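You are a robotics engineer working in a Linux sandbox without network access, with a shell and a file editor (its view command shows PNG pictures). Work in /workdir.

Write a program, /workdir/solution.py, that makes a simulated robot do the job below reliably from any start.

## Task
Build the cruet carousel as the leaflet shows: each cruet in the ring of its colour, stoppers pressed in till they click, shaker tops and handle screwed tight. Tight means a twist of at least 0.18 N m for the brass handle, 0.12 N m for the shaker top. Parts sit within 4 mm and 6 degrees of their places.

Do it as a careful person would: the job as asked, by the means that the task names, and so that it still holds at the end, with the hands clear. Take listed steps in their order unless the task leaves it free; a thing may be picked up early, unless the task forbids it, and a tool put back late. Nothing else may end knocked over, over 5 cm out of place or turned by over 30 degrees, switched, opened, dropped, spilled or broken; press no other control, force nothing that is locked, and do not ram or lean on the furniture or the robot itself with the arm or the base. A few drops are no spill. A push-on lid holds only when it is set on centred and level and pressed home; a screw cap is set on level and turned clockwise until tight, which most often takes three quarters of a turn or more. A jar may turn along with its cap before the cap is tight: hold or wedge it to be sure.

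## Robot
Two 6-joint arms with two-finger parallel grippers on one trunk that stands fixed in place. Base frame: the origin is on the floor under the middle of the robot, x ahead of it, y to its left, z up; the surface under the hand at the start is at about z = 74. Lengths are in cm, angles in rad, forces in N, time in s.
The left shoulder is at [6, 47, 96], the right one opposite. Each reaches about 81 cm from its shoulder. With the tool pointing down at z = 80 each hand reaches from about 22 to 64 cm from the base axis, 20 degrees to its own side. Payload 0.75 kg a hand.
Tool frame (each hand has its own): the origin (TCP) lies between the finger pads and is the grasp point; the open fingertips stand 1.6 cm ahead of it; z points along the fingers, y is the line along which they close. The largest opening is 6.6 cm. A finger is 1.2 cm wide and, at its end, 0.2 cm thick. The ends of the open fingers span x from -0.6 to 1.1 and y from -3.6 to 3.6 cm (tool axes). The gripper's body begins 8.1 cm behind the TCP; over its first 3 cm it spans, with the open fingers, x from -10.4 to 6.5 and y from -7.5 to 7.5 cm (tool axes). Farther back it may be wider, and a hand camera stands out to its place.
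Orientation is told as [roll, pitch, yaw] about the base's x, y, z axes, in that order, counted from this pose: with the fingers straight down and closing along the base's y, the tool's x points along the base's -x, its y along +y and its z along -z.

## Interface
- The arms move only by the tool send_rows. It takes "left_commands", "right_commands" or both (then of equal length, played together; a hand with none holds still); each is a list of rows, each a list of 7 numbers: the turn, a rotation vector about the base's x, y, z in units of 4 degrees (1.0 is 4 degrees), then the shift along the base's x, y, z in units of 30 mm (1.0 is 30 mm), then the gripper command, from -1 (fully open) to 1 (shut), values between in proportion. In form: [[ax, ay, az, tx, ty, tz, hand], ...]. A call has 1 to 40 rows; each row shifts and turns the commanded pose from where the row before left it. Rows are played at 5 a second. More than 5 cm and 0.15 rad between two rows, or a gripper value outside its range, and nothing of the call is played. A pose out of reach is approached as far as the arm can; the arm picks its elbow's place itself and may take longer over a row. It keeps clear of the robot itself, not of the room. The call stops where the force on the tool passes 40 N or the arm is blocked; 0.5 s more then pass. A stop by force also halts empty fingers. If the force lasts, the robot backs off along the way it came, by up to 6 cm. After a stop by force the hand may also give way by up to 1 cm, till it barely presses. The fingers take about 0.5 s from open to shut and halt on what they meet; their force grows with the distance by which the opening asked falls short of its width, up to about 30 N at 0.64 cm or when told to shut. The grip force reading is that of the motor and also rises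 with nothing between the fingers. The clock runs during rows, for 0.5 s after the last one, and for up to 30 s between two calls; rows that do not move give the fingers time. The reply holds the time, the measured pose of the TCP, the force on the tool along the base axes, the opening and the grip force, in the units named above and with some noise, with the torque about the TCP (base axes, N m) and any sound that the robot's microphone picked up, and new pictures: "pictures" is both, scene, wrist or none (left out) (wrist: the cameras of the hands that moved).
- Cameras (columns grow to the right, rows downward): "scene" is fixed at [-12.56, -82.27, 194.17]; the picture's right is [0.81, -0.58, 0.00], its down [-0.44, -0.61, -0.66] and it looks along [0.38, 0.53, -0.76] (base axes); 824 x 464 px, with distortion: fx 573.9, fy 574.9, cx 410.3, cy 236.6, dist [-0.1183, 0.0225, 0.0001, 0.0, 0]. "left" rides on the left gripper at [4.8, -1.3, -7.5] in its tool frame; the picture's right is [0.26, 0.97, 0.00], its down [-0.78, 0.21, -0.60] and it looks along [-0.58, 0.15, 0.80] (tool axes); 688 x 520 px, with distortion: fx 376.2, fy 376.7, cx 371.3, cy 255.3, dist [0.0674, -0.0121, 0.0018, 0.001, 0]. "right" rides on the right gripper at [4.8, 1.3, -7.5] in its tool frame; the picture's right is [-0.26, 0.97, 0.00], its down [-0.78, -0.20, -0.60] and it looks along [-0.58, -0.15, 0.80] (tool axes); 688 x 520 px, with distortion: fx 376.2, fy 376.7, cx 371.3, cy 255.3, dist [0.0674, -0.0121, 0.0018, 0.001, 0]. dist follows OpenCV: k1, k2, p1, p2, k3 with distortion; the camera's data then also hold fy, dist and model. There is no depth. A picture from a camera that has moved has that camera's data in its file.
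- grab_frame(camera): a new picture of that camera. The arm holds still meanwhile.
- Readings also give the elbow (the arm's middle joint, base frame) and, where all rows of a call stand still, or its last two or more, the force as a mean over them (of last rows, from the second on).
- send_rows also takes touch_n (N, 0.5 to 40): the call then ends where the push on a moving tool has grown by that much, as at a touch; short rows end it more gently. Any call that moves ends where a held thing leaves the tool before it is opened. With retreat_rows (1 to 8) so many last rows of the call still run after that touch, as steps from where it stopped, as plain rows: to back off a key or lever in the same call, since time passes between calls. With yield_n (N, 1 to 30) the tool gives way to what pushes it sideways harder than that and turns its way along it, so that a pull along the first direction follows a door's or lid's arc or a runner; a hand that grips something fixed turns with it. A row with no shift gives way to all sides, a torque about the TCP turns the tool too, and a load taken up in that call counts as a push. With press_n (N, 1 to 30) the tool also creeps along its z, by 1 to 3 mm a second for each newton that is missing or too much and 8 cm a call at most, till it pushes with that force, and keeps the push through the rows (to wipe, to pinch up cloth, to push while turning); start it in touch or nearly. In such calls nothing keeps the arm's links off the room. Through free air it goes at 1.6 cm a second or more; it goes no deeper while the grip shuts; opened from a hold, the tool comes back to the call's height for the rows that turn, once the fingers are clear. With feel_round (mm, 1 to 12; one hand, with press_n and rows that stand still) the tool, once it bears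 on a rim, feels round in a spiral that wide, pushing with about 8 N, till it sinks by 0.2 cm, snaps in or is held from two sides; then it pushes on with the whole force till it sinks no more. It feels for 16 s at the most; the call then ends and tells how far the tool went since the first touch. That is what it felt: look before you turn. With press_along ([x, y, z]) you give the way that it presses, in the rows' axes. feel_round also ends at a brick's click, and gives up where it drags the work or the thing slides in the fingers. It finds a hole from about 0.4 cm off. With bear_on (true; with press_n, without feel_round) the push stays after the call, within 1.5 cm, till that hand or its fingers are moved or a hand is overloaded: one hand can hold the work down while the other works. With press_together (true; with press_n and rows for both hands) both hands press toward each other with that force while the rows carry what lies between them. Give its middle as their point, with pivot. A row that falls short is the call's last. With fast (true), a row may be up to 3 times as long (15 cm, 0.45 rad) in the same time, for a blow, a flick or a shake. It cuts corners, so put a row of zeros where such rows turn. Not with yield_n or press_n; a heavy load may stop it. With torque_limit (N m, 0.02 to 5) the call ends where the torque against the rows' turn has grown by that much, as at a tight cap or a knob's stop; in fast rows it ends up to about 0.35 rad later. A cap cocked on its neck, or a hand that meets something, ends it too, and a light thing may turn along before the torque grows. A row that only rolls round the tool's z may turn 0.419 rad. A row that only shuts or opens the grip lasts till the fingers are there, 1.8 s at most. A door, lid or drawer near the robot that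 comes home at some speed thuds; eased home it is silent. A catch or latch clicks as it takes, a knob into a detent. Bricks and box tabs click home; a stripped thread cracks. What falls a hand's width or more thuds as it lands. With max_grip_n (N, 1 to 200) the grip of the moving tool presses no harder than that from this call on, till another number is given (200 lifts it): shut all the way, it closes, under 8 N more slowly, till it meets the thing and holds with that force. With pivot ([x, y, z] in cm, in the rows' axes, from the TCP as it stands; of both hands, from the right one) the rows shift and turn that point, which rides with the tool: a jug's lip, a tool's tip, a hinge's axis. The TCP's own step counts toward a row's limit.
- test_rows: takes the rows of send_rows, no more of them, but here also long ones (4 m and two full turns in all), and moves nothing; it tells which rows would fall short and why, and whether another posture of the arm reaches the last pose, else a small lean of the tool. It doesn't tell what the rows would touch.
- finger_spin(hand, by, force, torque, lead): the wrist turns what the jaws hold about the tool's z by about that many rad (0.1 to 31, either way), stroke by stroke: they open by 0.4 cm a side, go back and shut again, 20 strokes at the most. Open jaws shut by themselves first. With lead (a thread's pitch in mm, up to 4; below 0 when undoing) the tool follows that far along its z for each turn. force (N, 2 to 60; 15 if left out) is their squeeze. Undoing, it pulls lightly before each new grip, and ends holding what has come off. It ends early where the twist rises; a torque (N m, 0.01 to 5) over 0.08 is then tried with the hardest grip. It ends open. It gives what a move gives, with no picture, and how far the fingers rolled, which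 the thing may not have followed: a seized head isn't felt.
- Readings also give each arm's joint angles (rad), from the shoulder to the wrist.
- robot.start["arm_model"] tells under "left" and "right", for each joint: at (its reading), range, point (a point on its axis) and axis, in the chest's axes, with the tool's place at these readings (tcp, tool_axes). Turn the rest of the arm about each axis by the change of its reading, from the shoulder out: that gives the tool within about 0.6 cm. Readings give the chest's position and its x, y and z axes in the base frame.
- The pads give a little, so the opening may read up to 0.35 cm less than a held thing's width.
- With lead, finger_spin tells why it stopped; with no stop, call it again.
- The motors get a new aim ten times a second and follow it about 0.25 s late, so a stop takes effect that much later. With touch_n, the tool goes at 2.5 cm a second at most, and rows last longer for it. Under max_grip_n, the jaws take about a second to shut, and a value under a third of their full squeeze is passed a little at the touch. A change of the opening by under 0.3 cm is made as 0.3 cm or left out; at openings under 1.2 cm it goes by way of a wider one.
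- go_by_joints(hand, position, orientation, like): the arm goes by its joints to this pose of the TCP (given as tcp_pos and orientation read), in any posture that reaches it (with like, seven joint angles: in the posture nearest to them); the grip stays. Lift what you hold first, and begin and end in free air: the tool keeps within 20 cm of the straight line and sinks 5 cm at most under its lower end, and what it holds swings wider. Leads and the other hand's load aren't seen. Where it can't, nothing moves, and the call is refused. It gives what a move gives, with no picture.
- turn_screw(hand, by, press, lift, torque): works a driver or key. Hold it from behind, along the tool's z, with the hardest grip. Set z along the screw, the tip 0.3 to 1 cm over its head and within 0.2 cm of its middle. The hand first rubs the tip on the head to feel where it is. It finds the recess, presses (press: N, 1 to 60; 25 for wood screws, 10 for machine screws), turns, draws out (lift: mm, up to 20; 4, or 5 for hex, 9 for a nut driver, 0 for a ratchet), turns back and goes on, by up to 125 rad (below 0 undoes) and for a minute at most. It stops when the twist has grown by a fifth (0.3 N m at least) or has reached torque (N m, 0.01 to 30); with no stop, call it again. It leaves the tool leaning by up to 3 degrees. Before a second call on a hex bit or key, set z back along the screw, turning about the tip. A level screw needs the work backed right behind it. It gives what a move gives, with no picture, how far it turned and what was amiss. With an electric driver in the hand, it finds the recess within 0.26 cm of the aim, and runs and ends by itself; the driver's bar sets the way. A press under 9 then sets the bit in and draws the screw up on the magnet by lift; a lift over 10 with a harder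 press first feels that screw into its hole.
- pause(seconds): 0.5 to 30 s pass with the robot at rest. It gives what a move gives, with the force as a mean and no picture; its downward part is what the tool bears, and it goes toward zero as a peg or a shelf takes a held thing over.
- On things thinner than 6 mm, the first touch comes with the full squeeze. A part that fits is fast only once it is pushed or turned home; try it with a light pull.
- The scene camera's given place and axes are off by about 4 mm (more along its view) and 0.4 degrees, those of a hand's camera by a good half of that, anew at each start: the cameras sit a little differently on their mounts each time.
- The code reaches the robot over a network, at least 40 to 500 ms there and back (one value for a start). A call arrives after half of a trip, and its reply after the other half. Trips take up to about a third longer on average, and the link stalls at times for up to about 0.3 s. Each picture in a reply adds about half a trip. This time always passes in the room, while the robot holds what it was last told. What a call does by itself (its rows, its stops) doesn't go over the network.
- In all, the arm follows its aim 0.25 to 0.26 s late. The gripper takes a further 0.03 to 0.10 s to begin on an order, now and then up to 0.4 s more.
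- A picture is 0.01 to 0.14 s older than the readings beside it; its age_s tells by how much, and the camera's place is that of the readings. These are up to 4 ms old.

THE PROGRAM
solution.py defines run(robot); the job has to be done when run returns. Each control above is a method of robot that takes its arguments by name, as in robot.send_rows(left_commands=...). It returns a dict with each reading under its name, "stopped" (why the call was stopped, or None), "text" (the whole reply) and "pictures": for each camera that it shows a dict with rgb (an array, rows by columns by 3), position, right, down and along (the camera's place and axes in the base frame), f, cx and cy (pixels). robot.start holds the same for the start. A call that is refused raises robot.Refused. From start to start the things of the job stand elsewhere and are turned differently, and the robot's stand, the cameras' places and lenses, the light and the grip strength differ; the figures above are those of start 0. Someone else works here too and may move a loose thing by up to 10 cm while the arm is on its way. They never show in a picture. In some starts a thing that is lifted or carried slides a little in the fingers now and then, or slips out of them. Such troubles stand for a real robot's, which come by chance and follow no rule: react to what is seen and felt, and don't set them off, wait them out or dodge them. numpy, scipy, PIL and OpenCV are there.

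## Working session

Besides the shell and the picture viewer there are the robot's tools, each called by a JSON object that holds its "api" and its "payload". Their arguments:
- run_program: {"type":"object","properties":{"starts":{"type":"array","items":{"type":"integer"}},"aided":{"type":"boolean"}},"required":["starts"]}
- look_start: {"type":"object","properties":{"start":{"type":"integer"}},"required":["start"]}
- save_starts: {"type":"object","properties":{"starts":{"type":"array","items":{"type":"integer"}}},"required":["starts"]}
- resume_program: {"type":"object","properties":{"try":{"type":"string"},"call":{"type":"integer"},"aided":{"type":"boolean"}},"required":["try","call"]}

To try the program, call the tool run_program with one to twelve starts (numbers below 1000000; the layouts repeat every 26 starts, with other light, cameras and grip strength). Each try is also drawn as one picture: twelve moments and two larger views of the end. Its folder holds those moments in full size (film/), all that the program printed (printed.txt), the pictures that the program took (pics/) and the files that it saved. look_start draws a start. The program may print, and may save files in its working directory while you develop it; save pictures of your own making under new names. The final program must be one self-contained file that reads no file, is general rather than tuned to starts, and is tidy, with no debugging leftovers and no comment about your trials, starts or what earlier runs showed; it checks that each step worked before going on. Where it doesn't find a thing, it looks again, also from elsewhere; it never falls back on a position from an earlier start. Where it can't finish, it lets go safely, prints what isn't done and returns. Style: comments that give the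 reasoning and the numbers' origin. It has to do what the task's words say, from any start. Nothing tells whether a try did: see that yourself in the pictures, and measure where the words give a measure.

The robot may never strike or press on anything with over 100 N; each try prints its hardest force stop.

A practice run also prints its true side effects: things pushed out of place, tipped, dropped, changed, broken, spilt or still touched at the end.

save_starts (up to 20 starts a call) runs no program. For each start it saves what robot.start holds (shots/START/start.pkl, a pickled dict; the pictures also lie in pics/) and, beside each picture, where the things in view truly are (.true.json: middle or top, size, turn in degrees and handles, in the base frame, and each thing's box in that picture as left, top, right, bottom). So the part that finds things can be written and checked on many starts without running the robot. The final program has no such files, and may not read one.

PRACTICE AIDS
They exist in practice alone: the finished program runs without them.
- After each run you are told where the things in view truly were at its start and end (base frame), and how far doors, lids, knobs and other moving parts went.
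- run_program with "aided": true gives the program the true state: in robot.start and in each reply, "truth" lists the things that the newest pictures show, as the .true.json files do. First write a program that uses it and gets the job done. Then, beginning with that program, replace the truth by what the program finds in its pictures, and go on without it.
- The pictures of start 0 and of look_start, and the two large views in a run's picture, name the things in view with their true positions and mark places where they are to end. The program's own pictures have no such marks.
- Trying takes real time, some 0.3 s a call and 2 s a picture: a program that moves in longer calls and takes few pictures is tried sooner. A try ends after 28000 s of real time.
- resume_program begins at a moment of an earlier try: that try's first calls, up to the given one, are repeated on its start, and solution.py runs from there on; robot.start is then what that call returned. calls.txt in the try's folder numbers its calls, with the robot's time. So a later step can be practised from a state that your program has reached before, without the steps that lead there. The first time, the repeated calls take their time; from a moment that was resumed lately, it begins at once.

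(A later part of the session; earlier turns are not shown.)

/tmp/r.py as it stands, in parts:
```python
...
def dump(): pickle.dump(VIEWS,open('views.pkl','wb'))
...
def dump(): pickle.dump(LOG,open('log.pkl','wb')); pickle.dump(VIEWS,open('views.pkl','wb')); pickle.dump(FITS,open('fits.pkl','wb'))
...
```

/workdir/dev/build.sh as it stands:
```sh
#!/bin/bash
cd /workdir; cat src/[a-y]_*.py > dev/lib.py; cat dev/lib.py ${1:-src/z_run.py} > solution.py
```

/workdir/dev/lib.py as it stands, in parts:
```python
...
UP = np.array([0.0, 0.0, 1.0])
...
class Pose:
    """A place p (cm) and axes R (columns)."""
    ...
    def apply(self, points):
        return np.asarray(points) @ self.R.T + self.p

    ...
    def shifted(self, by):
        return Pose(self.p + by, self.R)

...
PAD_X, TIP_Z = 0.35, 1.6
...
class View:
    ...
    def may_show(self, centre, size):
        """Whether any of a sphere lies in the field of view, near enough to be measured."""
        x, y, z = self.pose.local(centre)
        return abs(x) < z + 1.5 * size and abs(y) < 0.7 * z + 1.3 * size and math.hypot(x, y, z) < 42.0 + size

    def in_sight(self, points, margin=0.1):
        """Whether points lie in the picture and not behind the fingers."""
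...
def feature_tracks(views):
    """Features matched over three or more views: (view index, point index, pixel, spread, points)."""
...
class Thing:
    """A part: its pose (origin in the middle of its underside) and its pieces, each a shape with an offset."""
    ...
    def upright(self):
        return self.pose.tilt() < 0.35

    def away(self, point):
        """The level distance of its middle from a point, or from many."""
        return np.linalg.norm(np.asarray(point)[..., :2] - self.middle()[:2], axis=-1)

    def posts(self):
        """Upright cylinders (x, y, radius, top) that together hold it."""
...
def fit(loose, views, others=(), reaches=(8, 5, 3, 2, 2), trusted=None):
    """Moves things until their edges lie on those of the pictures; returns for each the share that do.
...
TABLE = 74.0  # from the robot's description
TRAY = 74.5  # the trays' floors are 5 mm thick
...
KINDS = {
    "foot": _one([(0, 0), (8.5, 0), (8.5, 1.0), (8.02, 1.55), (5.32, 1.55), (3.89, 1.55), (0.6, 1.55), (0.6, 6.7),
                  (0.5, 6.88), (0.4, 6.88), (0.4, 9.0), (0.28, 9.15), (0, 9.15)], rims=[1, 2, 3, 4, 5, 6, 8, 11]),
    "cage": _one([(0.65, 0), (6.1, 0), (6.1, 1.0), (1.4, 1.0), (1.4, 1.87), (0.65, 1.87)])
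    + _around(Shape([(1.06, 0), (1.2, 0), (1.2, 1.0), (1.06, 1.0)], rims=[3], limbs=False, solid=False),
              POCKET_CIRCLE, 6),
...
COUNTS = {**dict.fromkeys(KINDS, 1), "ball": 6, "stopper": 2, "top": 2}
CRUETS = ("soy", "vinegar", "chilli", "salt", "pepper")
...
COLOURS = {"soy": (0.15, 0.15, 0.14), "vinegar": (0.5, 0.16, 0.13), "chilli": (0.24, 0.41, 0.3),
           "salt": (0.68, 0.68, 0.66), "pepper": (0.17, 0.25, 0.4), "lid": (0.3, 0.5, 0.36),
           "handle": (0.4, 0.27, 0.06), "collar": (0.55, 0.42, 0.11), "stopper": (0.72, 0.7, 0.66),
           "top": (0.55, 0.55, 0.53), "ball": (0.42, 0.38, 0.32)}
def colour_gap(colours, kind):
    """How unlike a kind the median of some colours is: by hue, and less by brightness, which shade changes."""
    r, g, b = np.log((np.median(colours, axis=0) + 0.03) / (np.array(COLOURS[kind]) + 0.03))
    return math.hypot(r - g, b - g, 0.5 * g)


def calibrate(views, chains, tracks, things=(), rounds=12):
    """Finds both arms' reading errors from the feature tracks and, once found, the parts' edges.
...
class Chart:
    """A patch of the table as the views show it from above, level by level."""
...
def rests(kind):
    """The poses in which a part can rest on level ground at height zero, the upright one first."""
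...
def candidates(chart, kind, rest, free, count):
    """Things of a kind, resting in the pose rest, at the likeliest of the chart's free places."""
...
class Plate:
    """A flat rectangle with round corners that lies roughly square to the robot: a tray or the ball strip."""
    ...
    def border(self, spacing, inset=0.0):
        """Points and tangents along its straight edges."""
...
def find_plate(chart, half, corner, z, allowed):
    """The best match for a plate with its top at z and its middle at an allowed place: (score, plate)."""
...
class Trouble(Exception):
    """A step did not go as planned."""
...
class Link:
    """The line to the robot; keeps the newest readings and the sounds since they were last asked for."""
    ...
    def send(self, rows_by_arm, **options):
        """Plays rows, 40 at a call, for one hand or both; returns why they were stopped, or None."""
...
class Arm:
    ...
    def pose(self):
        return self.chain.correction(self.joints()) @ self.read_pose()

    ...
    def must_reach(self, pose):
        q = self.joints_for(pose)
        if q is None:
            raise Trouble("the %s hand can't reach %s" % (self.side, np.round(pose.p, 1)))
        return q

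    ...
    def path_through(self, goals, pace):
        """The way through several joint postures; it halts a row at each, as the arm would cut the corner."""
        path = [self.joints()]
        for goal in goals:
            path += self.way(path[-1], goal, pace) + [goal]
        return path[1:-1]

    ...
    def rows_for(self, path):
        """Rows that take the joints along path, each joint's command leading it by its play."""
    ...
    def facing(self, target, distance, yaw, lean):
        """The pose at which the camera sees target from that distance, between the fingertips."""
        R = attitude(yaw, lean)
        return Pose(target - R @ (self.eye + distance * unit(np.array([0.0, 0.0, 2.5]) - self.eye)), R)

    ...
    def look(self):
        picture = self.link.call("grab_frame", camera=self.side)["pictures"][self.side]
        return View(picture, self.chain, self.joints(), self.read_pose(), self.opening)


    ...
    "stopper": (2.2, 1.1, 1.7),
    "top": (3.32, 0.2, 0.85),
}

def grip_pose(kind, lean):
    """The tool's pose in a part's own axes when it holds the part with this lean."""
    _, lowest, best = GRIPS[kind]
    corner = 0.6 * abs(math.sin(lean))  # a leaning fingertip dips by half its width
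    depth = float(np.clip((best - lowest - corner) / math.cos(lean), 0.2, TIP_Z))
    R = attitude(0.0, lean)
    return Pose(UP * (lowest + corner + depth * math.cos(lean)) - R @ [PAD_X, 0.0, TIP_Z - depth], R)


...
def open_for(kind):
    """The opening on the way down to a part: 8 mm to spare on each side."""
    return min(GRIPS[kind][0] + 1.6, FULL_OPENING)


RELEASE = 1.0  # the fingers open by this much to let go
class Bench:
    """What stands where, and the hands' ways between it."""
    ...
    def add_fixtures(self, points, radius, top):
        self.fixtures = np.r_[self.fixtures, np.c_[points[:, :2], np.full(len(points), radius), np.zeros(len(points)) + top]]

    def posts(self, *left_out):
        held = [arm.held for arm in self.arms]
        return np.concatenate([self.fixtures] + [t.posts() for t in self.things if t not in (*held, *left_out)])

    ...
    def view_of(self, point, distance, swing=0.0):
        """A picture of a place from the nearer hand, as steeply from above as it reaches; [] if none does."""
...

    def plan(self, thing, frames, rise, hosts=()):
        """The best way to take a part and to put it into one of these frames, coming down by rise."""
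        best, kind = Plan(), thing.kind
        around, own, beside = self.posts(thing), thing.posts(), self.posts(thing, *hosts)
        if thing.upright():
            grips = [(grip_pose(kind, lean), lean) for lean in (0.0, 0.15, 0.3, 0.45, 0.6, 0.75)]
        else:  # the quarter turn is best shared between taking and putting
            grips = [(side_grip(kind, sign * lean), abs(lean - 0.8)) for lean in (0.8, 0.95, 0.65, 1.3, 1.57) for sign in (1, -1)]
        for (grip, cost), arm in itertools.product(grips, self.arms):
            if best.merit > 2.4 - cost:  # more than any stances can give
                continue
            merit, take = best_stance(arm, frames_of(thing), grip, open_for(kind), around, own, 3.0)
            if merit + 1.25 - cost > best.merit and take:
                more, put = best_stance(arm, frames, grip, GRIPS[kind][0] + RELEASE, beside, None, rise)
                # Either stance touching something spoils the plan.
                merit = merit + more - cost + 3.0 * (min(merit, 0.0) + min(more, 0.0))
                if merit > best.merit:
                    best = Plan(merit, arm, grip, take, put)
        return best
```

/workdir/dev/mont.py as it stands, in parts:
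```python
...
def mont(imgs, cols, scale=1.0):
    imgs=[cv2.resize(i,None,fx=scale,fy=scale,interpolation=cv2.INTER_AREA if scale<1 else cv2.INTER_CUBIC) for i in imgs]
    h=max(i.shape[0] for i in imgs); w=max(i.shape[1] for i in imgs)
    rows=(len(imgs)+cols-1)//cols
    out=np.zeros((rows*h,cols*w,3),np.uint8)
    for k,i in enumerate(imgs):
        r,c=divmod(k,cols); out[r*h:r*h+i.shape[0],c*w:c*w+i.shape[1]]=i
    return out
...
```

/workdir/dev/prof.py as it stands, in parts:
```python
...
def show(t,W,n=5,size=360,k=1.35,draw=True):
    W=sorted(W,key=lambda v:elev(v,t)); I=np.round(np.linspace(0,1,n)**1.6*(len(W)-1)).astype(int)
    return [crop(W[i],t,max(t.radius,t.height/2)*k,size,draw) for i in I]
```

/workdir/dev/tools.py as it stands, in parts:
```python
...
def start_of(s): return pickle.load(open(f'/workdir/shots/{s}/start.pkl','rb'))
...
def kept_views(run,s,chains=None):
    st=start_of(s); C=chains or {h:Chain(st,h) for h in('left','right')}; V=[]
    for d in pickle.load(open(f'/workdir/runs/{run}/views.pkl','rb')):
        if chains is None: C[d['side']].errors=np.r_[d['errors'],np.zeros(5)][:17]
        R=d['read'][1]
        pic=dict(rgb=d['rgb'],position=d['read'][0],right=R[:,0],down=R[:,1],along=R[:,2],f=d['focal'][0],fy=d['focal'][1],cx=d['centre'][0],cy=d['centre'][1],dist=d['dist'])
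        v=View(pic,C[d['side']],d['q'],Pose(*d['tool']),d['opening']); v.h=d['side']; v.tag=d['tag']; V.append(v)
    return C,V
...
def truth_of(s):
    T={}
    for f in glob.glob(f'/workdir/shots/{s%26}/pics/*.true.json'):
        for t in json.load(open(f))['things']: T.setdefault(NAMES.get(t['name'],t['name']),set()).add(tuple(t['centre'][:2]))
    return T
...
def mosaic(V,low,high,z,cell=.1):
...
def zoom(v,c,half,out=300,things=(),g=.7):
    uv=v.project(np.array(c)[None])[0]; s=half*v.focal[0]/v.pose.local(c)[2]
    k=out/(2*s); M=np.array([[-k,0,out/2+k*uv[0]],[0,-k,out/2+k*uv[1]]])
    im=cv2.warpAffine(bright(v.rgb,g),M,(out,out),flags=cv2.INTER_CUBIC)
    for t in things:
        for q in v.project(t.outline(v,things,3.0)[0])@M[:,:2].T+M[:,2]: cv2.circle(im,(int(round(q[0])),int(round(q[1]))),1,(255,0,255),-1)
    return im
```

```bash
cd /workdir && cat > src/j_scout.py <<'E'


# Where the left camera looks (x, y on the table), from how far, and the hand's yaw and lean; the right
# one does the mirror image. Each place shows from several sides, and the wrist's postures differ
# enough to tell the joints' errors apart.
SURVEY = [(40, 46, 30, 0.0, -0.1), (57, 47, 31, 0.4, 0.15), (53, 33, 31, 0.9, 0.35), (37, 24, 28, 0.5, -0.2),
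          (63, 27, 33, -0.2, 0.25), (36, 36, 28, -0.6, -0.25), (46, 28, 29, -1.0, 0.0), (52, 18, 31, -1.5, 0.35),
          (64, 6, 42, -0.5, 0.6), (49, 4, 31, -0.8, 0.25), (36, 6, 31, -1.1, 0.1), (58, 14, 36, 0.0, 0.4)]
AREA = np.array([[18.0, -68.0], [84.0, 66.0]])  # all of the table that the hands can work on
DECKS = {"foot": 1.55, "cage": 1.0, "platter": 1.0}  # the discs, and how thick they are
# Shares of a part's edges that show: chance gives up to a third, and never close to a half.
LIKELY, SURE = 0.35, 0.45


class Scout:
    """Finds the parts, and what else stands on the table."""

    def __init__(self, bench):
        self.bench = bench

    def survey(self):
        """Pictures of the whole table. The hands go through their stations in opposite order, so they never meet."""
        arms, views = self.bench.arms, []
        for stations in zip(SURVEY, SURVEY[::-1]):
            rows = {}
            for arm, (x, y, distance, yaw, lean) in zip(arms, stations):
                goal = arm.facing(np.array([x, arm.sign * y, TABLE]), distance, arm.sign * yaw, lean)
                rows[arm] = arm.rows_for(arm.path_through([arm.must_reach(goal)], 4.5))
            stopped = self.bench.link.send(rows)
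            if stopped:
                raise Trouble(stopped)
            views += [arm.look() for arm in arms]
        return views

    def take_stock(self, views):
        """Calibrates the arms on the survey's views and notes what they show."""
        bench, chains = self.bench, [arm.chain for arm in self.bench.arms]
        for chain in chains:
            pixels = [view.smooth[::6, ::6].reshape(-1, 3) for view in views if view.chain is chain]
            chain.white = np.percentile(np.concatenate(pixels), 98, axis=0)
        tracks = feature_tracks(views)
        calibrate(views, chains, tracks)
        # The discs are large enough to be found while heights are still unsure by half a centimetre.
        chart = Chart(views, *AREA, 0.15)
        for kind in DECKS:
            rest = Pose(UP * (TABLE if kind == "foot" else TRAY))
            trials = candidates(chart, kind, rest, self.free(chart, 5.0), 2)
            shares = {t: fit([([t], (0.5, 0.5, 0, 0, 0, 0.05))], views, bench.things, (6, 4, 3))[t] for t in trials}
            bench.things += sorted(trials, key=shares.get)[-1:]
        calibrate(views, chains, tracks, bench.things, 5)
        self.find_trays(Chart(views, *AREA, 0.2))
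        middles = np.array([tray.pose.p[:2] for tray in bench.trays])
        chart = Chart(views, middles.min(axis=0) - 23.0, middles.max(axis=0) + 21.0)
        # Those that are hardest to mistake go first, and bar their places to the others.
        for kind in ("chilli", "salt", "pepper", "soy", "vinegar", "handle", "lid", "top", "collar", "stopper", "ball"):
            self.spot(chart, kind, COUNTS[kind])
        sharp = [thing for thing in bench.things if thing.upright() and thing.kind in (*DECKS, *CRUETS, "collar")]
        calibrate(views, chains, tracks, sharp, 4)
        for thing in bench.things:
            fit([([thing], (0.1, 0.1, 0, 0, 0, 0.02))], views, bench.things, (2,))
        self.find_bystanders(tracks[4])

    def find_trays(self, chart):
        """The trays lie to the left and the right, the strip that holds the balls in the left one."""
        bench, points = self.bench, chart.points(0.0)
        for sign in (1.0, -1.0):
            score, tray = find_plate(chart, (16.7, 15.5), 1.5, 75.2, sign * points[..., 1] > 12.0)
            if score < 0.3:
                raise Trouble("the trays were not found")
            bench.trays.append(tray)
            floor = np.array([(x, y, 0.0) for x in np.linspace(-14, 14, 8) for y in np.linspace(-13, 13, 8)])
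            bench.add_fixtures(tray.pose.apply(floor), 3.0, TRAY)
            bench.add_fixtures(tray.border(0.7, 0.5)[0], 0.5, 75.25)
        score, strip = find_plate(chart, (1.6, 13.5), 0.0, 75.05, bench.trays[0].outside(points) < 0)
        if score > 0.5:
            bench.strip = strip
            bench.add_fixtures(strip.pose.apply(np.outer(np.linspace(-12.3, 12.3, 25), [0, 1, 0])), 1.65, 75.05)

    def find_bystanders(self, points):
        """Makes obstacles of the leaflet and whatever else carries clusters of features above the table."""
        bench = self.bench
        strange = (points[:, 2] > 76.0) & (points[:, 0] > 30.0) & (points[:, 0] < 95.0)
        for tray in bench.trays:
            strange &= tray.outside(points) > 1.0
        for thing in bench.things:
            strange &= thing.away(points) > thing.radius + 2.0
        points = points[strange]
        points = points[cKDTree(points).query_ball_point(points, 2.5, return_length=True) >= 5]
        points = points[np.argsort(-points[:, 2])]
        points = points[np.unique(np.round(points[:, :2] / 2.0), axis=0, return_index=True)[1]]
        bench.add_fixtures(points, 2.0, points[:, 2] + 1.5)

    def free(self, chart, radius, *left_out):
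        """The chart's places at which a part of this radius would not overlap a known one."""
        free = np.ones((len(chart.xs), len(chart.ys)), bool)
        for thing in self.bench.things:
            if thing not in left_out:
                x, y, _ = thing.middle()
                free &= np.hypot(chart.xs[:, None] - x, chart.ys - y) > thing.radius + radius - 0.6
        return free

    def grounds(self, chart, radius, on_decks):
        """The levels that a part may rest on, the likeliest first, each with its free places."""
        points, free = chart.points(0.0), self.free(chart, radius)
        outside = np.min([tray.outside(points) for tray in self.bench.trays], axis=0)
        grounds = [(TRAY, free & (outside < 0.5 - radius)), (TABLE, free & (outside > radius - 0.5))]
        discs = [thing for thing in self.bench.things if thing.kind in DECKS]
        for disc in discs if on_decks else ():
            grounds.append((disc.pose.p[2] + DECKS[disc.kind], self.free(chart, radius, *discs) & (disc.away(points) < disc.radius)))
        return [(level, places) for level, places in grounds if places.any()]

    def looks_right(self, thing, views):
        """Whether a thing has its kind's colour, and not rather that of a kind with the same shape."""
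        if thing.kind not in COLOURS:
            return True
        colours = thing.colours(views, self.bench.things)
        gaps = {kind: colour_gap(colours, kind) for kind in COLOURS if KINDS[kind] is thing.pieces and len(colours)}
        return bool(gaps) and gaps[thing.kind] == min(gaps.values()) < 0.6

    def spot(self, chart, kind, count, on_decks=False):
        """Adds up to count things of a kind that the chart shows and that are not yet known; returns them."""
        bench, shares = self.bench, {}
        radius = KINDS[kind][0][0].radius
        for rest, (level, free) in itertools.product(rests(kind), self.grounds(chart, radius, on_decks)):
            trials = candidates(chart, kind, rest.shifted(UP * level), free, count + 3)
            if kind == "ball" and level == TRAY and bench.strip:  # balls barely stand out in its six holes
                holes = [Thing(kind, Pose(bench.strip.pose.apply([0.0, 4.6 * (k - 2.5), TRAY - 75.05]))) for k in range(6)]
                trials += [t for t in holes if all(t.away(known.middle()) > 1.5 for known in bench.things)]
            for thing in trials:
                share = fit([([thing], (0.2, 0.2, 0, 0, 0, 0.2))], chart.views, bench.things, (4, 2, 2))[thing]
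                rivals = [t for t in shares if t.away(thing.middle()) < 1.5 * radius]
                if share > max([LIKELY] + [shares[t] for t in rivals]) and self.looks_right(thing, chart.views):
                    shares = {**{t: s for t, s in shares.items() if t not in rivals}, thing: share}
            if sum(share > SURE for share in shares.values()) >= count:
                break
        found = sorted(shares, key=shares.get, reverse=True)[:count]
        bench.things += found
        return found

    def views_around(self, point, offsets):
        """Pictures from above of the places at these offsets from a point, each with another yaw."""
        places = [np.array([point[0] + x, point[1] + y, TRAY]) for x, y in offsets]
        return [view for k, place in enumerate(places) for view in self.bench.view_of(place, 27.0, (0.0, 0.6, -0.6)[k % 3])]

    def searches(self, near):
        """Charts from new pictures: of the surroundings of a place, if one is given, then of the whole table."""
        views = []
        if near is not None:
            views += self.views_around(near, [(4, 0), (-4, 6), (-4, -6), (-9, 0)])
            yield Chart(views, near[:2] - 16.0, near[:2] + 16.0)
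        left, right = (tray.pose.p for tray in self.bench.trays)
        for middle in (left, (left + right) / 2, right):
            views += self.views_around(middle, [(7, 8), (-13, 8), (-4, 0), (-13, -8), (7, -8)])
        yield Chart(views, np.minimum(left, right)[:2] - 24.0, np.maximum(left, right)[:2] + 24.0)

    def seek(self, kind, near=None):
        """Finds a part that is missing."""
        for chart in self.searches(near):
            for thing in self.spot(chart, kind, 1, on_decks=True):
                return thing
        raise Trouble("a %s can't be found" % kind)
E
python3 - <<'E'
import re
p='/workdir/src/h_plan.py'; s=open(p).read()
s=s.replace('''def grip_pose(kind, lean):
    """The tool's pose in a part's own axes when it holds the part with this lean."""''','''def grip_pose(kind, lean, x=PAD_X):
    """The tool's pose in a part's own axes when it holds the part with this lean, at x across the pads."""''')
s=s.replace("R @ [PAD_X, 0.0, TIP_Z - depth], R)","R @ [x, 0.0, TIP_Z - depth], R)")
s=s.replace('"top": (3.32, 0.2, 0.85)','"top": (3.32, 0.3, 0.9)')
open(p,'w').write(s)
p='/workdir/src/i_work.py'; s=open(p).read()
s=s.replace("def plan(self, thing, frames, rise, hosts=()):","def plan(self, thing, frames, rise):")
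s=s.replace("around, own, beside = self.posts(thing), thing.posts(), self.posts(thing, *hosts)","around, own = self.posts(thing), thing.posts()")
s=s.replace("GRIPS[kind][0] + RELEASE, beside, None, rise)","GRIPS[kind][0] + RELEASE, around, None, rise)")
s=s.replace("open_for(kind), around, own, 3.0)","open_for(kind), around, own, 6.0)")
open(p,'w').write(s)
E
dev/build.sh /dev/null; cd dev; cat > u1.py <<'E'
from tools import *
import lib
class Fake:
    class Refused(Exception): pass
    def __init__(self,s): self.start=start_of(s%26)
def bench_of(s):
    B=Bench(Link(Fake(s))); return B
def stock(s):
    B=bench_of(s); C={a.side:a.chain for a in B.arms}; V=kept_views(f'009_start{s}',s,C)[1]
    f=f'/workdir/runs/009_start{s}/tracks.pkl'; lib.feature_tracks=lambda v: pickle.load(open(f,'rb'))
    S=Scout(B); S.take_stock(V); return B,S,V
def save(B,s):
    pickle.dump(dict(arms={a.side:(a.chain.errors,a.chain.white) for a in B.arms},things=[(t.kind,t.pose.p,t.pose.R) for t in B.things],fix=B.fixtures,
      trays=[(t.pose.p,t.pose.R) for t in B.trays],strip=B.strip and (B.strip.pose.p,B.strip.pose.R)),open(f'/workdir/runs/009_start{s}/stock.pkl','wb'))
def load(s):
    B=bench_of(s); D=pickle.load(open(f'/workdir/runs/009_start{s}/stock.pkl','rb'))
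    for a in B.arms: a.chain.errors,a.chain.white=D['arms'][a.side]
    B.things=[Thing(k,Pose(p,R)) for k,p,R in D['things']]; B.fixtures=D['fix']; B.trays=[Plate(Pose(*t),(16.7,15.5),1.5) for t in D['trays']]
    B.strip=Plate(Pose(*D['strip']),(1.6,13.5),0); return B
if __name__=='__main__':
  for s in map(int,sys.argv[1:]):
    t0=time.process_time(); B,S,V=stock(s); T=truth_of(s); dt=time.process_time()-t0; save(B,s)
    out=[]
    for t in B.things:
        sh=fit([([t],(1e-3,)*6)],V,B.things,(2,))[t]; g=colour_gap(t.colours(V,B.things),t.kind) if t.kind in COLOURS else 0
        e=min(np.hypot(*(np.array(q)-t.middle()[:2])) for q in T[t.kind]) if t.kind in T else 0
        out.append('%s%s %.0f/%.0f%s'%(t.kind[:3],'' if t.upright() else '(L)',100*sh,100*g,' e%.1f'%e if e>.5 else ''))
    print(s,'%.0fs'%dt,len(B.things),len(B.fixtures),' '.join(out),flush=True)
E
(OMP_NUM_THREADS=1 python3 u1.py 0 1 3 4 9 > /tmp/a.txt 2>&1 &  OMP_NUM_THREADS=1 python3 u1.py 10 18 19 20 24 > /tmp/b.txt 2>&1; wait); cat /tmp/a.txt /tmp/b.txt
```

```text
0 30s 21 580 foo 63/0 cag 65/0 pla 58/0 chi 60/22 sal 63/16 pep 49/11 soy 49/5 vin 56/33 han 56/17 lid 62/8 top 62/7 top 64/6 col 59/7 sto 63/4 sto 62/8 bal 53/11 bal 49/9 bal 52/11 bal 40/16 bal 34/11 bal 27/7
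1 28s 18 589 foo 65/0 e0.8 cag 68/0 e0.9 pla 59/0 e0.7 chi 62/29 e0.9 sal 56/11 e0.9 pep 49/7 e0.9 soy 48/12 e0.9 vin 57/24 e0.9 han 62/15 lid 56/6 e0.9 top 64/8 top 47/10 col 68/6 e0.7 sto 67/5 sto 60/3 bal 54/15 e0.7 bal 51/10 e0.8 bal 39/10 e0.8
3 57s 18 590 foo 57/0 cag 58/0 pla 62/0 e0.6 chi 48/12 sal 59/13 pep 47/7 vin 51/40 han 62/9 lid 54/8 top 58/6 top(L) 55/13 col 63/12 e0.5 sto 55/6 sto(L) 46/6 bal 55/8 e0.5 bal 56/12 e0.5 bal 52/8 e0.5 bal 51/8 e0.5
4 22s 19 588 foo 58/0 cag 58/0 pla 57/0 chi 56/15 sal 56/6 pep 48/7 soy 53/9 vin 54/20 han 59/22 lid 55/5 top 65/6 top 52/16 col 58/32 sto 67/4 sto 62/3 bal 51/6 bal 42/13 bal 44/12 bal 37/4
9 30s 17 584 foo 57/0 cag 65/0 pla 55/0 chi 57/18 sal 54/13 pep 55/6 han 55/16 lid 51/6 top 61/7 top 59/11 col 56/20 sto 69/7 sto 66/5 bal 51/7 bal 48/9 bal 42/8 bal 43/8
10 49s 17 560 foo 60/0 cag 59/0 pla 62/0 chi 54/14 sal 61/13 pep 50/5 han 63/9 lid 56/10 top 58/11 top 61/5 col 66/29 sto 58/5 sto(L) 43/10 bal 50/5 bal 49/6 bal 48/10 bal 46/11
18 54s 18 567 foo 62/0 e0.6 cag 68/0 e0.9 pla 62/0 e0.8 chi 58/25 e0.7 sal 63/15 e0.7 pep 45/6 e0.6 vin 53/33 e0.8 han 63/23 lid 54/6 e0.6 top 64/3 top 60/10 col 64/13 e0.9 sto 52/2 sto(L) 42/5 bal 53/4 e0.6 bal 50/9 e0.6 bal 48/5 e0.6 bal 36/9 e0.6
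19 22s 19 589 foo 60/0 cag 71/0 pla 64/0 e0.6 chi 63/19 sal 68/14 pep 51/10 soy 52/9 e0.5 vin 57/20 e0.5 lid 59/4 top 69/5 top 59/12 col 67/12 e0.6 sto 72/5 sto 66/2 bal 56/8 e0.6 bal 55/8 e0.6 bal 51/4 e0.6 bal 51/6 e0.6 bal 49/9 e0.6
20 58s 19 573 foo 57/0 cag 56/0 pla 60/0 chi 61/19 sal 54/9 pep 48/17 soy 45/9 vin 50/19 han 62/23 lid 58/6 top 62/6 top 65/11 col 64/23 sto 57/5 sto(L) 43/10 bal 59/15 bal 53/8 bal 47/8 bal 41/14
24 23s 20 597 foo 65/0 cag 64/0 pla 55/0 chi 58/23 sal 61/14 pep 51/6 soy 49/6 vin 56/24 han 59/17 lid 53/8 top 63/9 top 62/40 col 61/12 e0.6 sto 55/10 sto 46/2 bal 50/10 bal 40/10 bal 39/12 bal 37/15 e0.6 bal 37/19 e0.6
```

```bash
cd /workdir/dev; cat > u2.py <<'E'
from u1 import *
def dbg(s,kind):
    B=load(s); C={a.side:a.chain for a in B.arms}; V=kept_views(f'009_start{s}',s,C)[1]; S=Scout(B)
    m=np.array([t.pose.p[:2] for t in B.trays]); ch=Chart(V,m.min(0)-23,m.max(0)+21)
    B.things=[t for t in B.things if t.kind!=kind]; r=KINDS[kind][0][0].radius
    lv,free=S.grounds(ch,r,False)[0]; L=candidates(ch,kind,Pose(UP*lv),free,COUNTS[kind]+3)
    if kind=='ball': L=[Thing(kind,Pose(B.strip.pose.apply([0,4.6*(k-2.5),-.55]))) for k in range(6)]+L[:4]
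    print(s,kind,'truth',truth_of(s).get(kind))
    for t in L:
        p=t.pose.p.copy(); sh=fit([([t],(.2,.2,0,0,0,.2))],V,B.things,(4,2,2))[t]; c=t.colours(V,B.things)
        print('    ',p[:2],(t.pose.p-p)[:2],'%.2f'%sh,np.median(c,axis=0),'%.2f'%colour_gap(c,kind),len(c))
for a in sys.argv[1:]: s,k=a.split(':'); dbg(int(s),k)
E
python3 u2.py 9:soy 9:vinegar 3:soy 19:handle 1:ball 10:ball 3:top
```

```text
9 soy truth {(71.6, -27.2)}
     [ 58.6 -40.3] [-0.01  0.04] 0.09 [0.4  0.42 0.44] 0.47 325
     [ 58.5 -44.1] [0.02 0.03] 0.09 [0.39 0.41 0.43] 0.46 304
     [ 60.7 -36.1] [-0.   -0.05] 0.08 [0.4  0.42 0.44] 0.47 373
     [ 59.1 -24.6] [-0.02  0.02] 0.14 [0.35 0.39 0.41] 0.44 299
9 vinegar truth {(72.3, -32.7)}
     [ 58.6 -40.3] [-0.01  0.04] 0.09 [0.4  0.42 0.44] 1.18 325
     [ 58.5 -44.1] [0.02 0.03] 0.09 [0.39 0.41 0.43] 1.17 304
     [ 60.7 -36.1] [-0.   -0.05] 0.08 [0.4  0.42 0.44] 1.18 373
     [ 59.1 -24.6] [-0.02  0.02] 0.14 [0.35 0.39 0.41] 1.20 299
3 soy truth {(67.3, -10.3)}
     [60.9 44.6] [-0.01 -0.01] 0.09 [0.37 0.26 0.25] 0.39 321
     [41.3 46. ] [ 0.   -0.02] 0.12 [0.64 0.61 0.48] 0.66 170
     [65.  46.3] [-0.02 -0.  ] 0.17 [0.38 0.26 0.23] 0.41 289
     [ 56.7 -25.2] [0.   0.02] 0.08 [0.39 0.41 0.43] 0.47 451
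19 handle truth None
     [ 39.2 -41.4] [-0.06  0.02] 0.12 [0.31 0.32 0.34] 1.30 154
     [60.1 39.2] [0.02 0.03] 0.08 [0.4  0.29 0.28] 1.18 408
     [38.4 38.4] [ 0.02 -0.02] 0.13 [0.66 0.64 0.5 ] 1.11 219
     [38.7 15.4] [ 0.   -0.02] 0.16 [0.49 0.43 0.33] 1.00 179
1 ball truth {(26.3, 24.2), (26.3, 19.6), (33.0, 38.5), (26.3, 28.8), (26.3, 15.0), (28.9, 33.7)}
     [27.  14.9] [0. 0.] 0.00 [nan nan nan] nan 0
     [27.  19.5] [0.07 0.04] 0.46 [0.45 0.41 0.3 ] 0.11 73
     [27.  24.1] [0.04 0.03] 0.38 [0.49 0.44 0.34] 0.11 93
     [27.  28.7] [0.03 0.03] 0.35 [0.49 0.44 0.34] 0.11 90
     [27.  33.3] [0.01 0.02] 0.27 [0.52 0.49 0.49] 0.19 87
     [27.  37.9] [-0.06  0.04] 0.32 [0.55 0.52 0.48] 0.18 39
     [27.  28.9] [ 0.04 -0.05] 0.35 [0.47 0.43 0.35] 0.06 91
     [27.1 24.2] [-0.01 -0.01] 0.39 [0.5  0.43 0.34] 0.10 92
     [33.7 38.5] [-0.    0.03] 0.54 [0.34 0.32 0.31] 0.17 179
     [29.7 34. ] [-0.01 -0.  ] 0.30 [0.42 0.41 0.33] 0.09 49
10 ball truth {(40.7, 42.6), (36.3, 34.2), (36.3, 48.0), (40.9, 35.7), (36.3, 25.0), (36.3, 29.6)}
     [36.4 25.1] [ 0.04 -0.01] 0.52 [0.47 0.42 0.35] 0.06 264
     [36.4 29.7] [ 0.04 -0.03] 0.52 [0.49 0.44 0.34] 0.10 300
     [36.4 34.3] [ 0.02 -0.02] 0.49 [0.49 0.42 0.33] 0.11 229
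     [36.4 38.9] [0.07 0.01] 0.21 [0.46 0.39 0.3 ] 0.09 178
     [36.4 43.5] [0.06 0.05] 0.27 [0.42 0.35 0.29] 0.09 156
     [36.4 48.1] [ 0.04 -0.02] 0.54 [0.47 0.41 0.34] 0.05 139
     [36.5 48.1] [-0.05 -0.02] 0.54 [0.47 0.41 0.34] 0.05 138
     [36.4 29.7] [ 0.04 -0.03] 0.52 [0.49 0.44 0.34] 0.10 300
     [36.5 25. ] [-0.05  0.05] 0.49 [0.47 0.42 0.34] 0.05 263
     [36.4 34.4] [ 0.03 -0.09] 0.44 [0.49 0.42 0.33] 0.09 226
3 top truth None
     [ 42.  -26.6] [0.04 0.01] 0.58 [0.63 0.61 0.58] 0.06 419
     [ 44.8 -32.2] [ 0.05 -0.06] 0.55 [0.45 0.44 0.41] 0.12 381
     [40.4 48.7] [0.01 0.05] 0.17 [0.72 0.59 0.45] 0.30 213
     [54.3 48.9] [0.01 0.04] 0.15 [0.34 0.27 0.27] 0.38 346
     [39.5 -8.8] [0.02 0.02] 0.15 [0.35 0.38 0.39] 0.21 292
numpy/_core/fromnumeric.py:3860: RuntimeWarning: Mean of empty slice.
  return _methods._mean(a, axis=axis, dtype=dtype,
numpy/_core/_methods.py:136: RuntimeWarning: invalid value encountered in divide
  ret = um.true_divide(
```

```bash
cd /workdir/dev; cat > u3.py <<'E'
from u1 import *
ims=[]
for s in (10,24,4):
    B=load(s); C={a.side:a.chain for a in B.arms}; V=kept_views(f'009_start{s}',s,C)[1]; T=truth_of(s)
    g=[t for t in B.things if t.kind=='platter'][0].pose.p[:2]-list(T['platter'])[0]
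    P=[np.r_[np.array(q)+g,75.5] for q in T['ball']]; P.sort(key=lambda p:-p[0]); P=P[:3]
    H=[B.strip.pose.apply([0,4.6*(k-2.5),.45]) for k in range(6)]; P+=[h for h in H if min(np.linalg.norm(h[:2]-g-q) for q in T['ball'])>2][:1]
    for c in P:
        t=Thing('ball',Pose(c-UP)); sh=fit([([t],(.2,.2,0,0,0,0))],V,B.things,(4,2,2))[t]
        vs=sorted([v for v in V if v.in_sight(c[None])[0] and v.may_show(c,1)],key=lambda v:np.linalg.norm(v.pose.p-c))
        print(s,c,'%.2f'%sh,len(vs),['%.2f'%fit([([t],(1e-3,)*6)],[v],B.things,(2,))[t] for v in vs[:3]])
        ims+=[zoom(v,c,2.2,170,[t] if i==0 else []) for i,v in enumerate((vs*4)[:4])]
cv2.imwrite('../v/a.png',mont(ims,8))
E
python3 u3.py
```

```text
10 [41.02 35.77 75.5 ] 0.39 5 ['0.52', '0.29', '0.30']
10 [40.82 42.67 75.5 ] 0.29 1 ['0.28']
10 [36.42 34.27 75.5 ] 0.48 3 ['0.28', '0.47', '0.28']
10 [36.4 38.9 75.5] 0.21 3 ['0.21', '0.21', '0.20']
24 [46.77 39.77 75.5 ] 0.15 6 ['0.13', '0.09', '0.21']
24 [38.57 41.27 75.5 ] 0.34 2 ['0.38', '0.22']
24 [35.47 32.27 75.5 ] 0.29 4 ['0.22', '0.20', '0.33']
24 [31.6 29.1 75.5] 0.26 1 ['0.16']
4 [46.04 23.08 75.5 ] 0.35 9 ['0.38', '0.37', '0.30']
4 [45.44 33.38 75.5 ] 0.29 5 ['0.07', '0.35', '0.19']
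4 [44.54 28.08 75.5 ] 0.37 6 ['0.27', '0.40', '0.29']
4 [41.2 24.1 75.5] 0.26 7 ['0.10', '0.27', '0.20']
```

View /workdir/v/a.png

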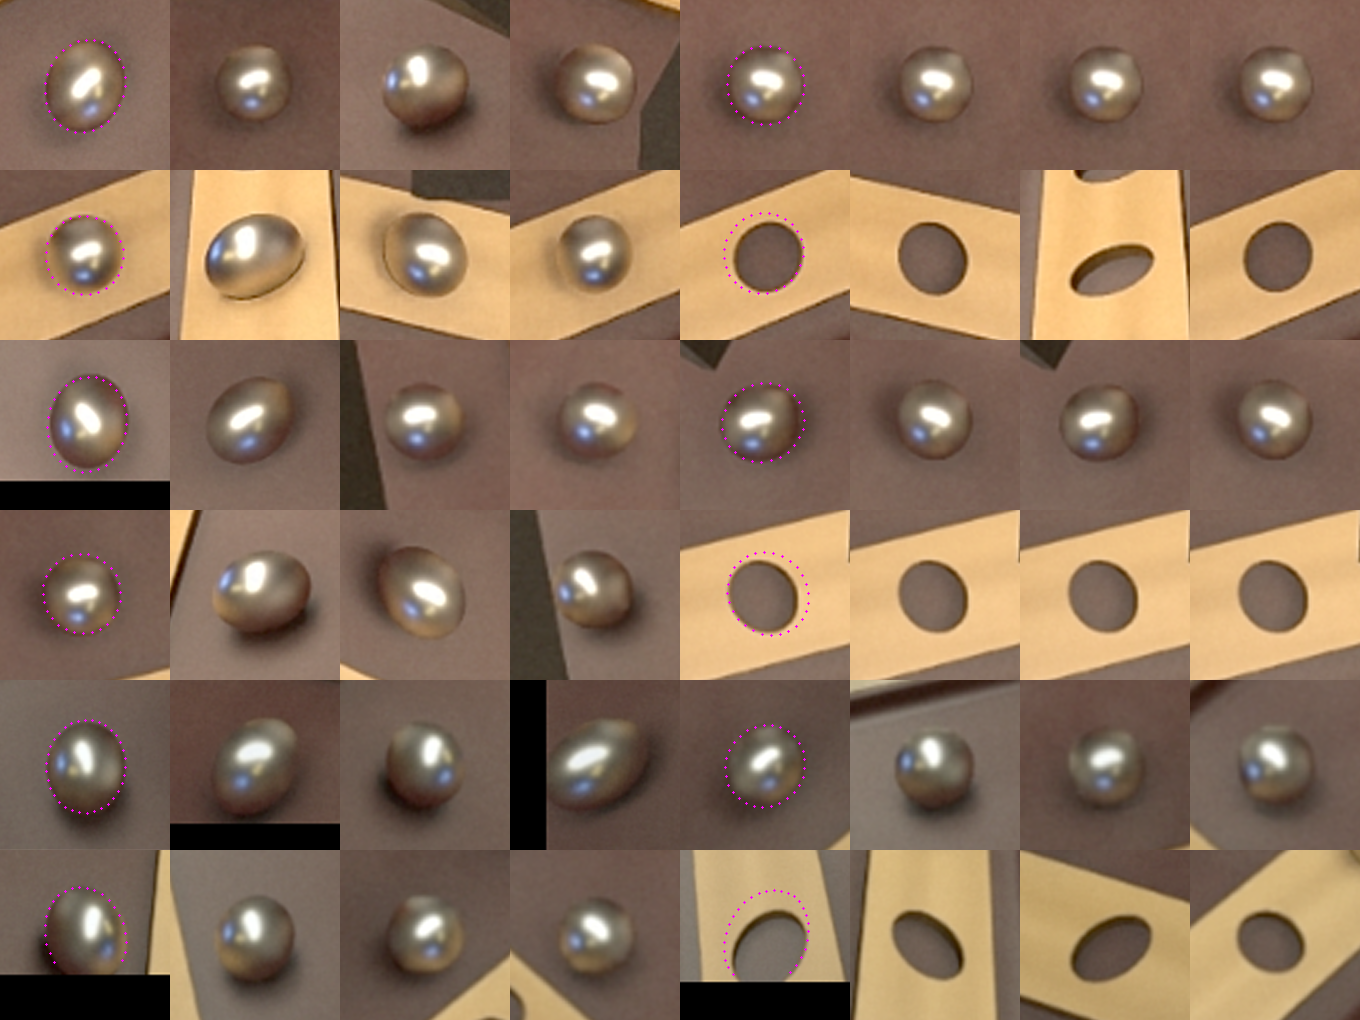

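```bash
cd /workdir/dev; cat > u4.py <<'E'
from u1 import *
ims=[]
for s,z in ((9,82.1),(3,82.1),(19,80.8),(10,82.1)):
    B=load(s); C={a.side:a.chain for a in B.arms}; V=kept_views(f'009_start{s}',s,C)[1]
    im,cov=mosaic(V,(20,-62),(84,60),z,.18); ims+=[im,cv2.applyColorMap(np.clip(cov*60,0,255).astype(np.uint8),cv2.COLORMAP_JET)]
    print(s,[t.pose.p[:2] for t in B.trays])
cv2.imwrite('../v/a.png',mont(ims,2))
E
python3 u4.py
```

```text
9 [array([59.2, 21.4]), array([ 59. , -36.6])]
3 [array([54.2, 36.6]), array([ 54.2, -21.4])]
19 [array([54.2, 26.8]), array([ 53.6, -31.4])]
10 [array([50. , 36.6]), array([ 50. , -21.6])]
```

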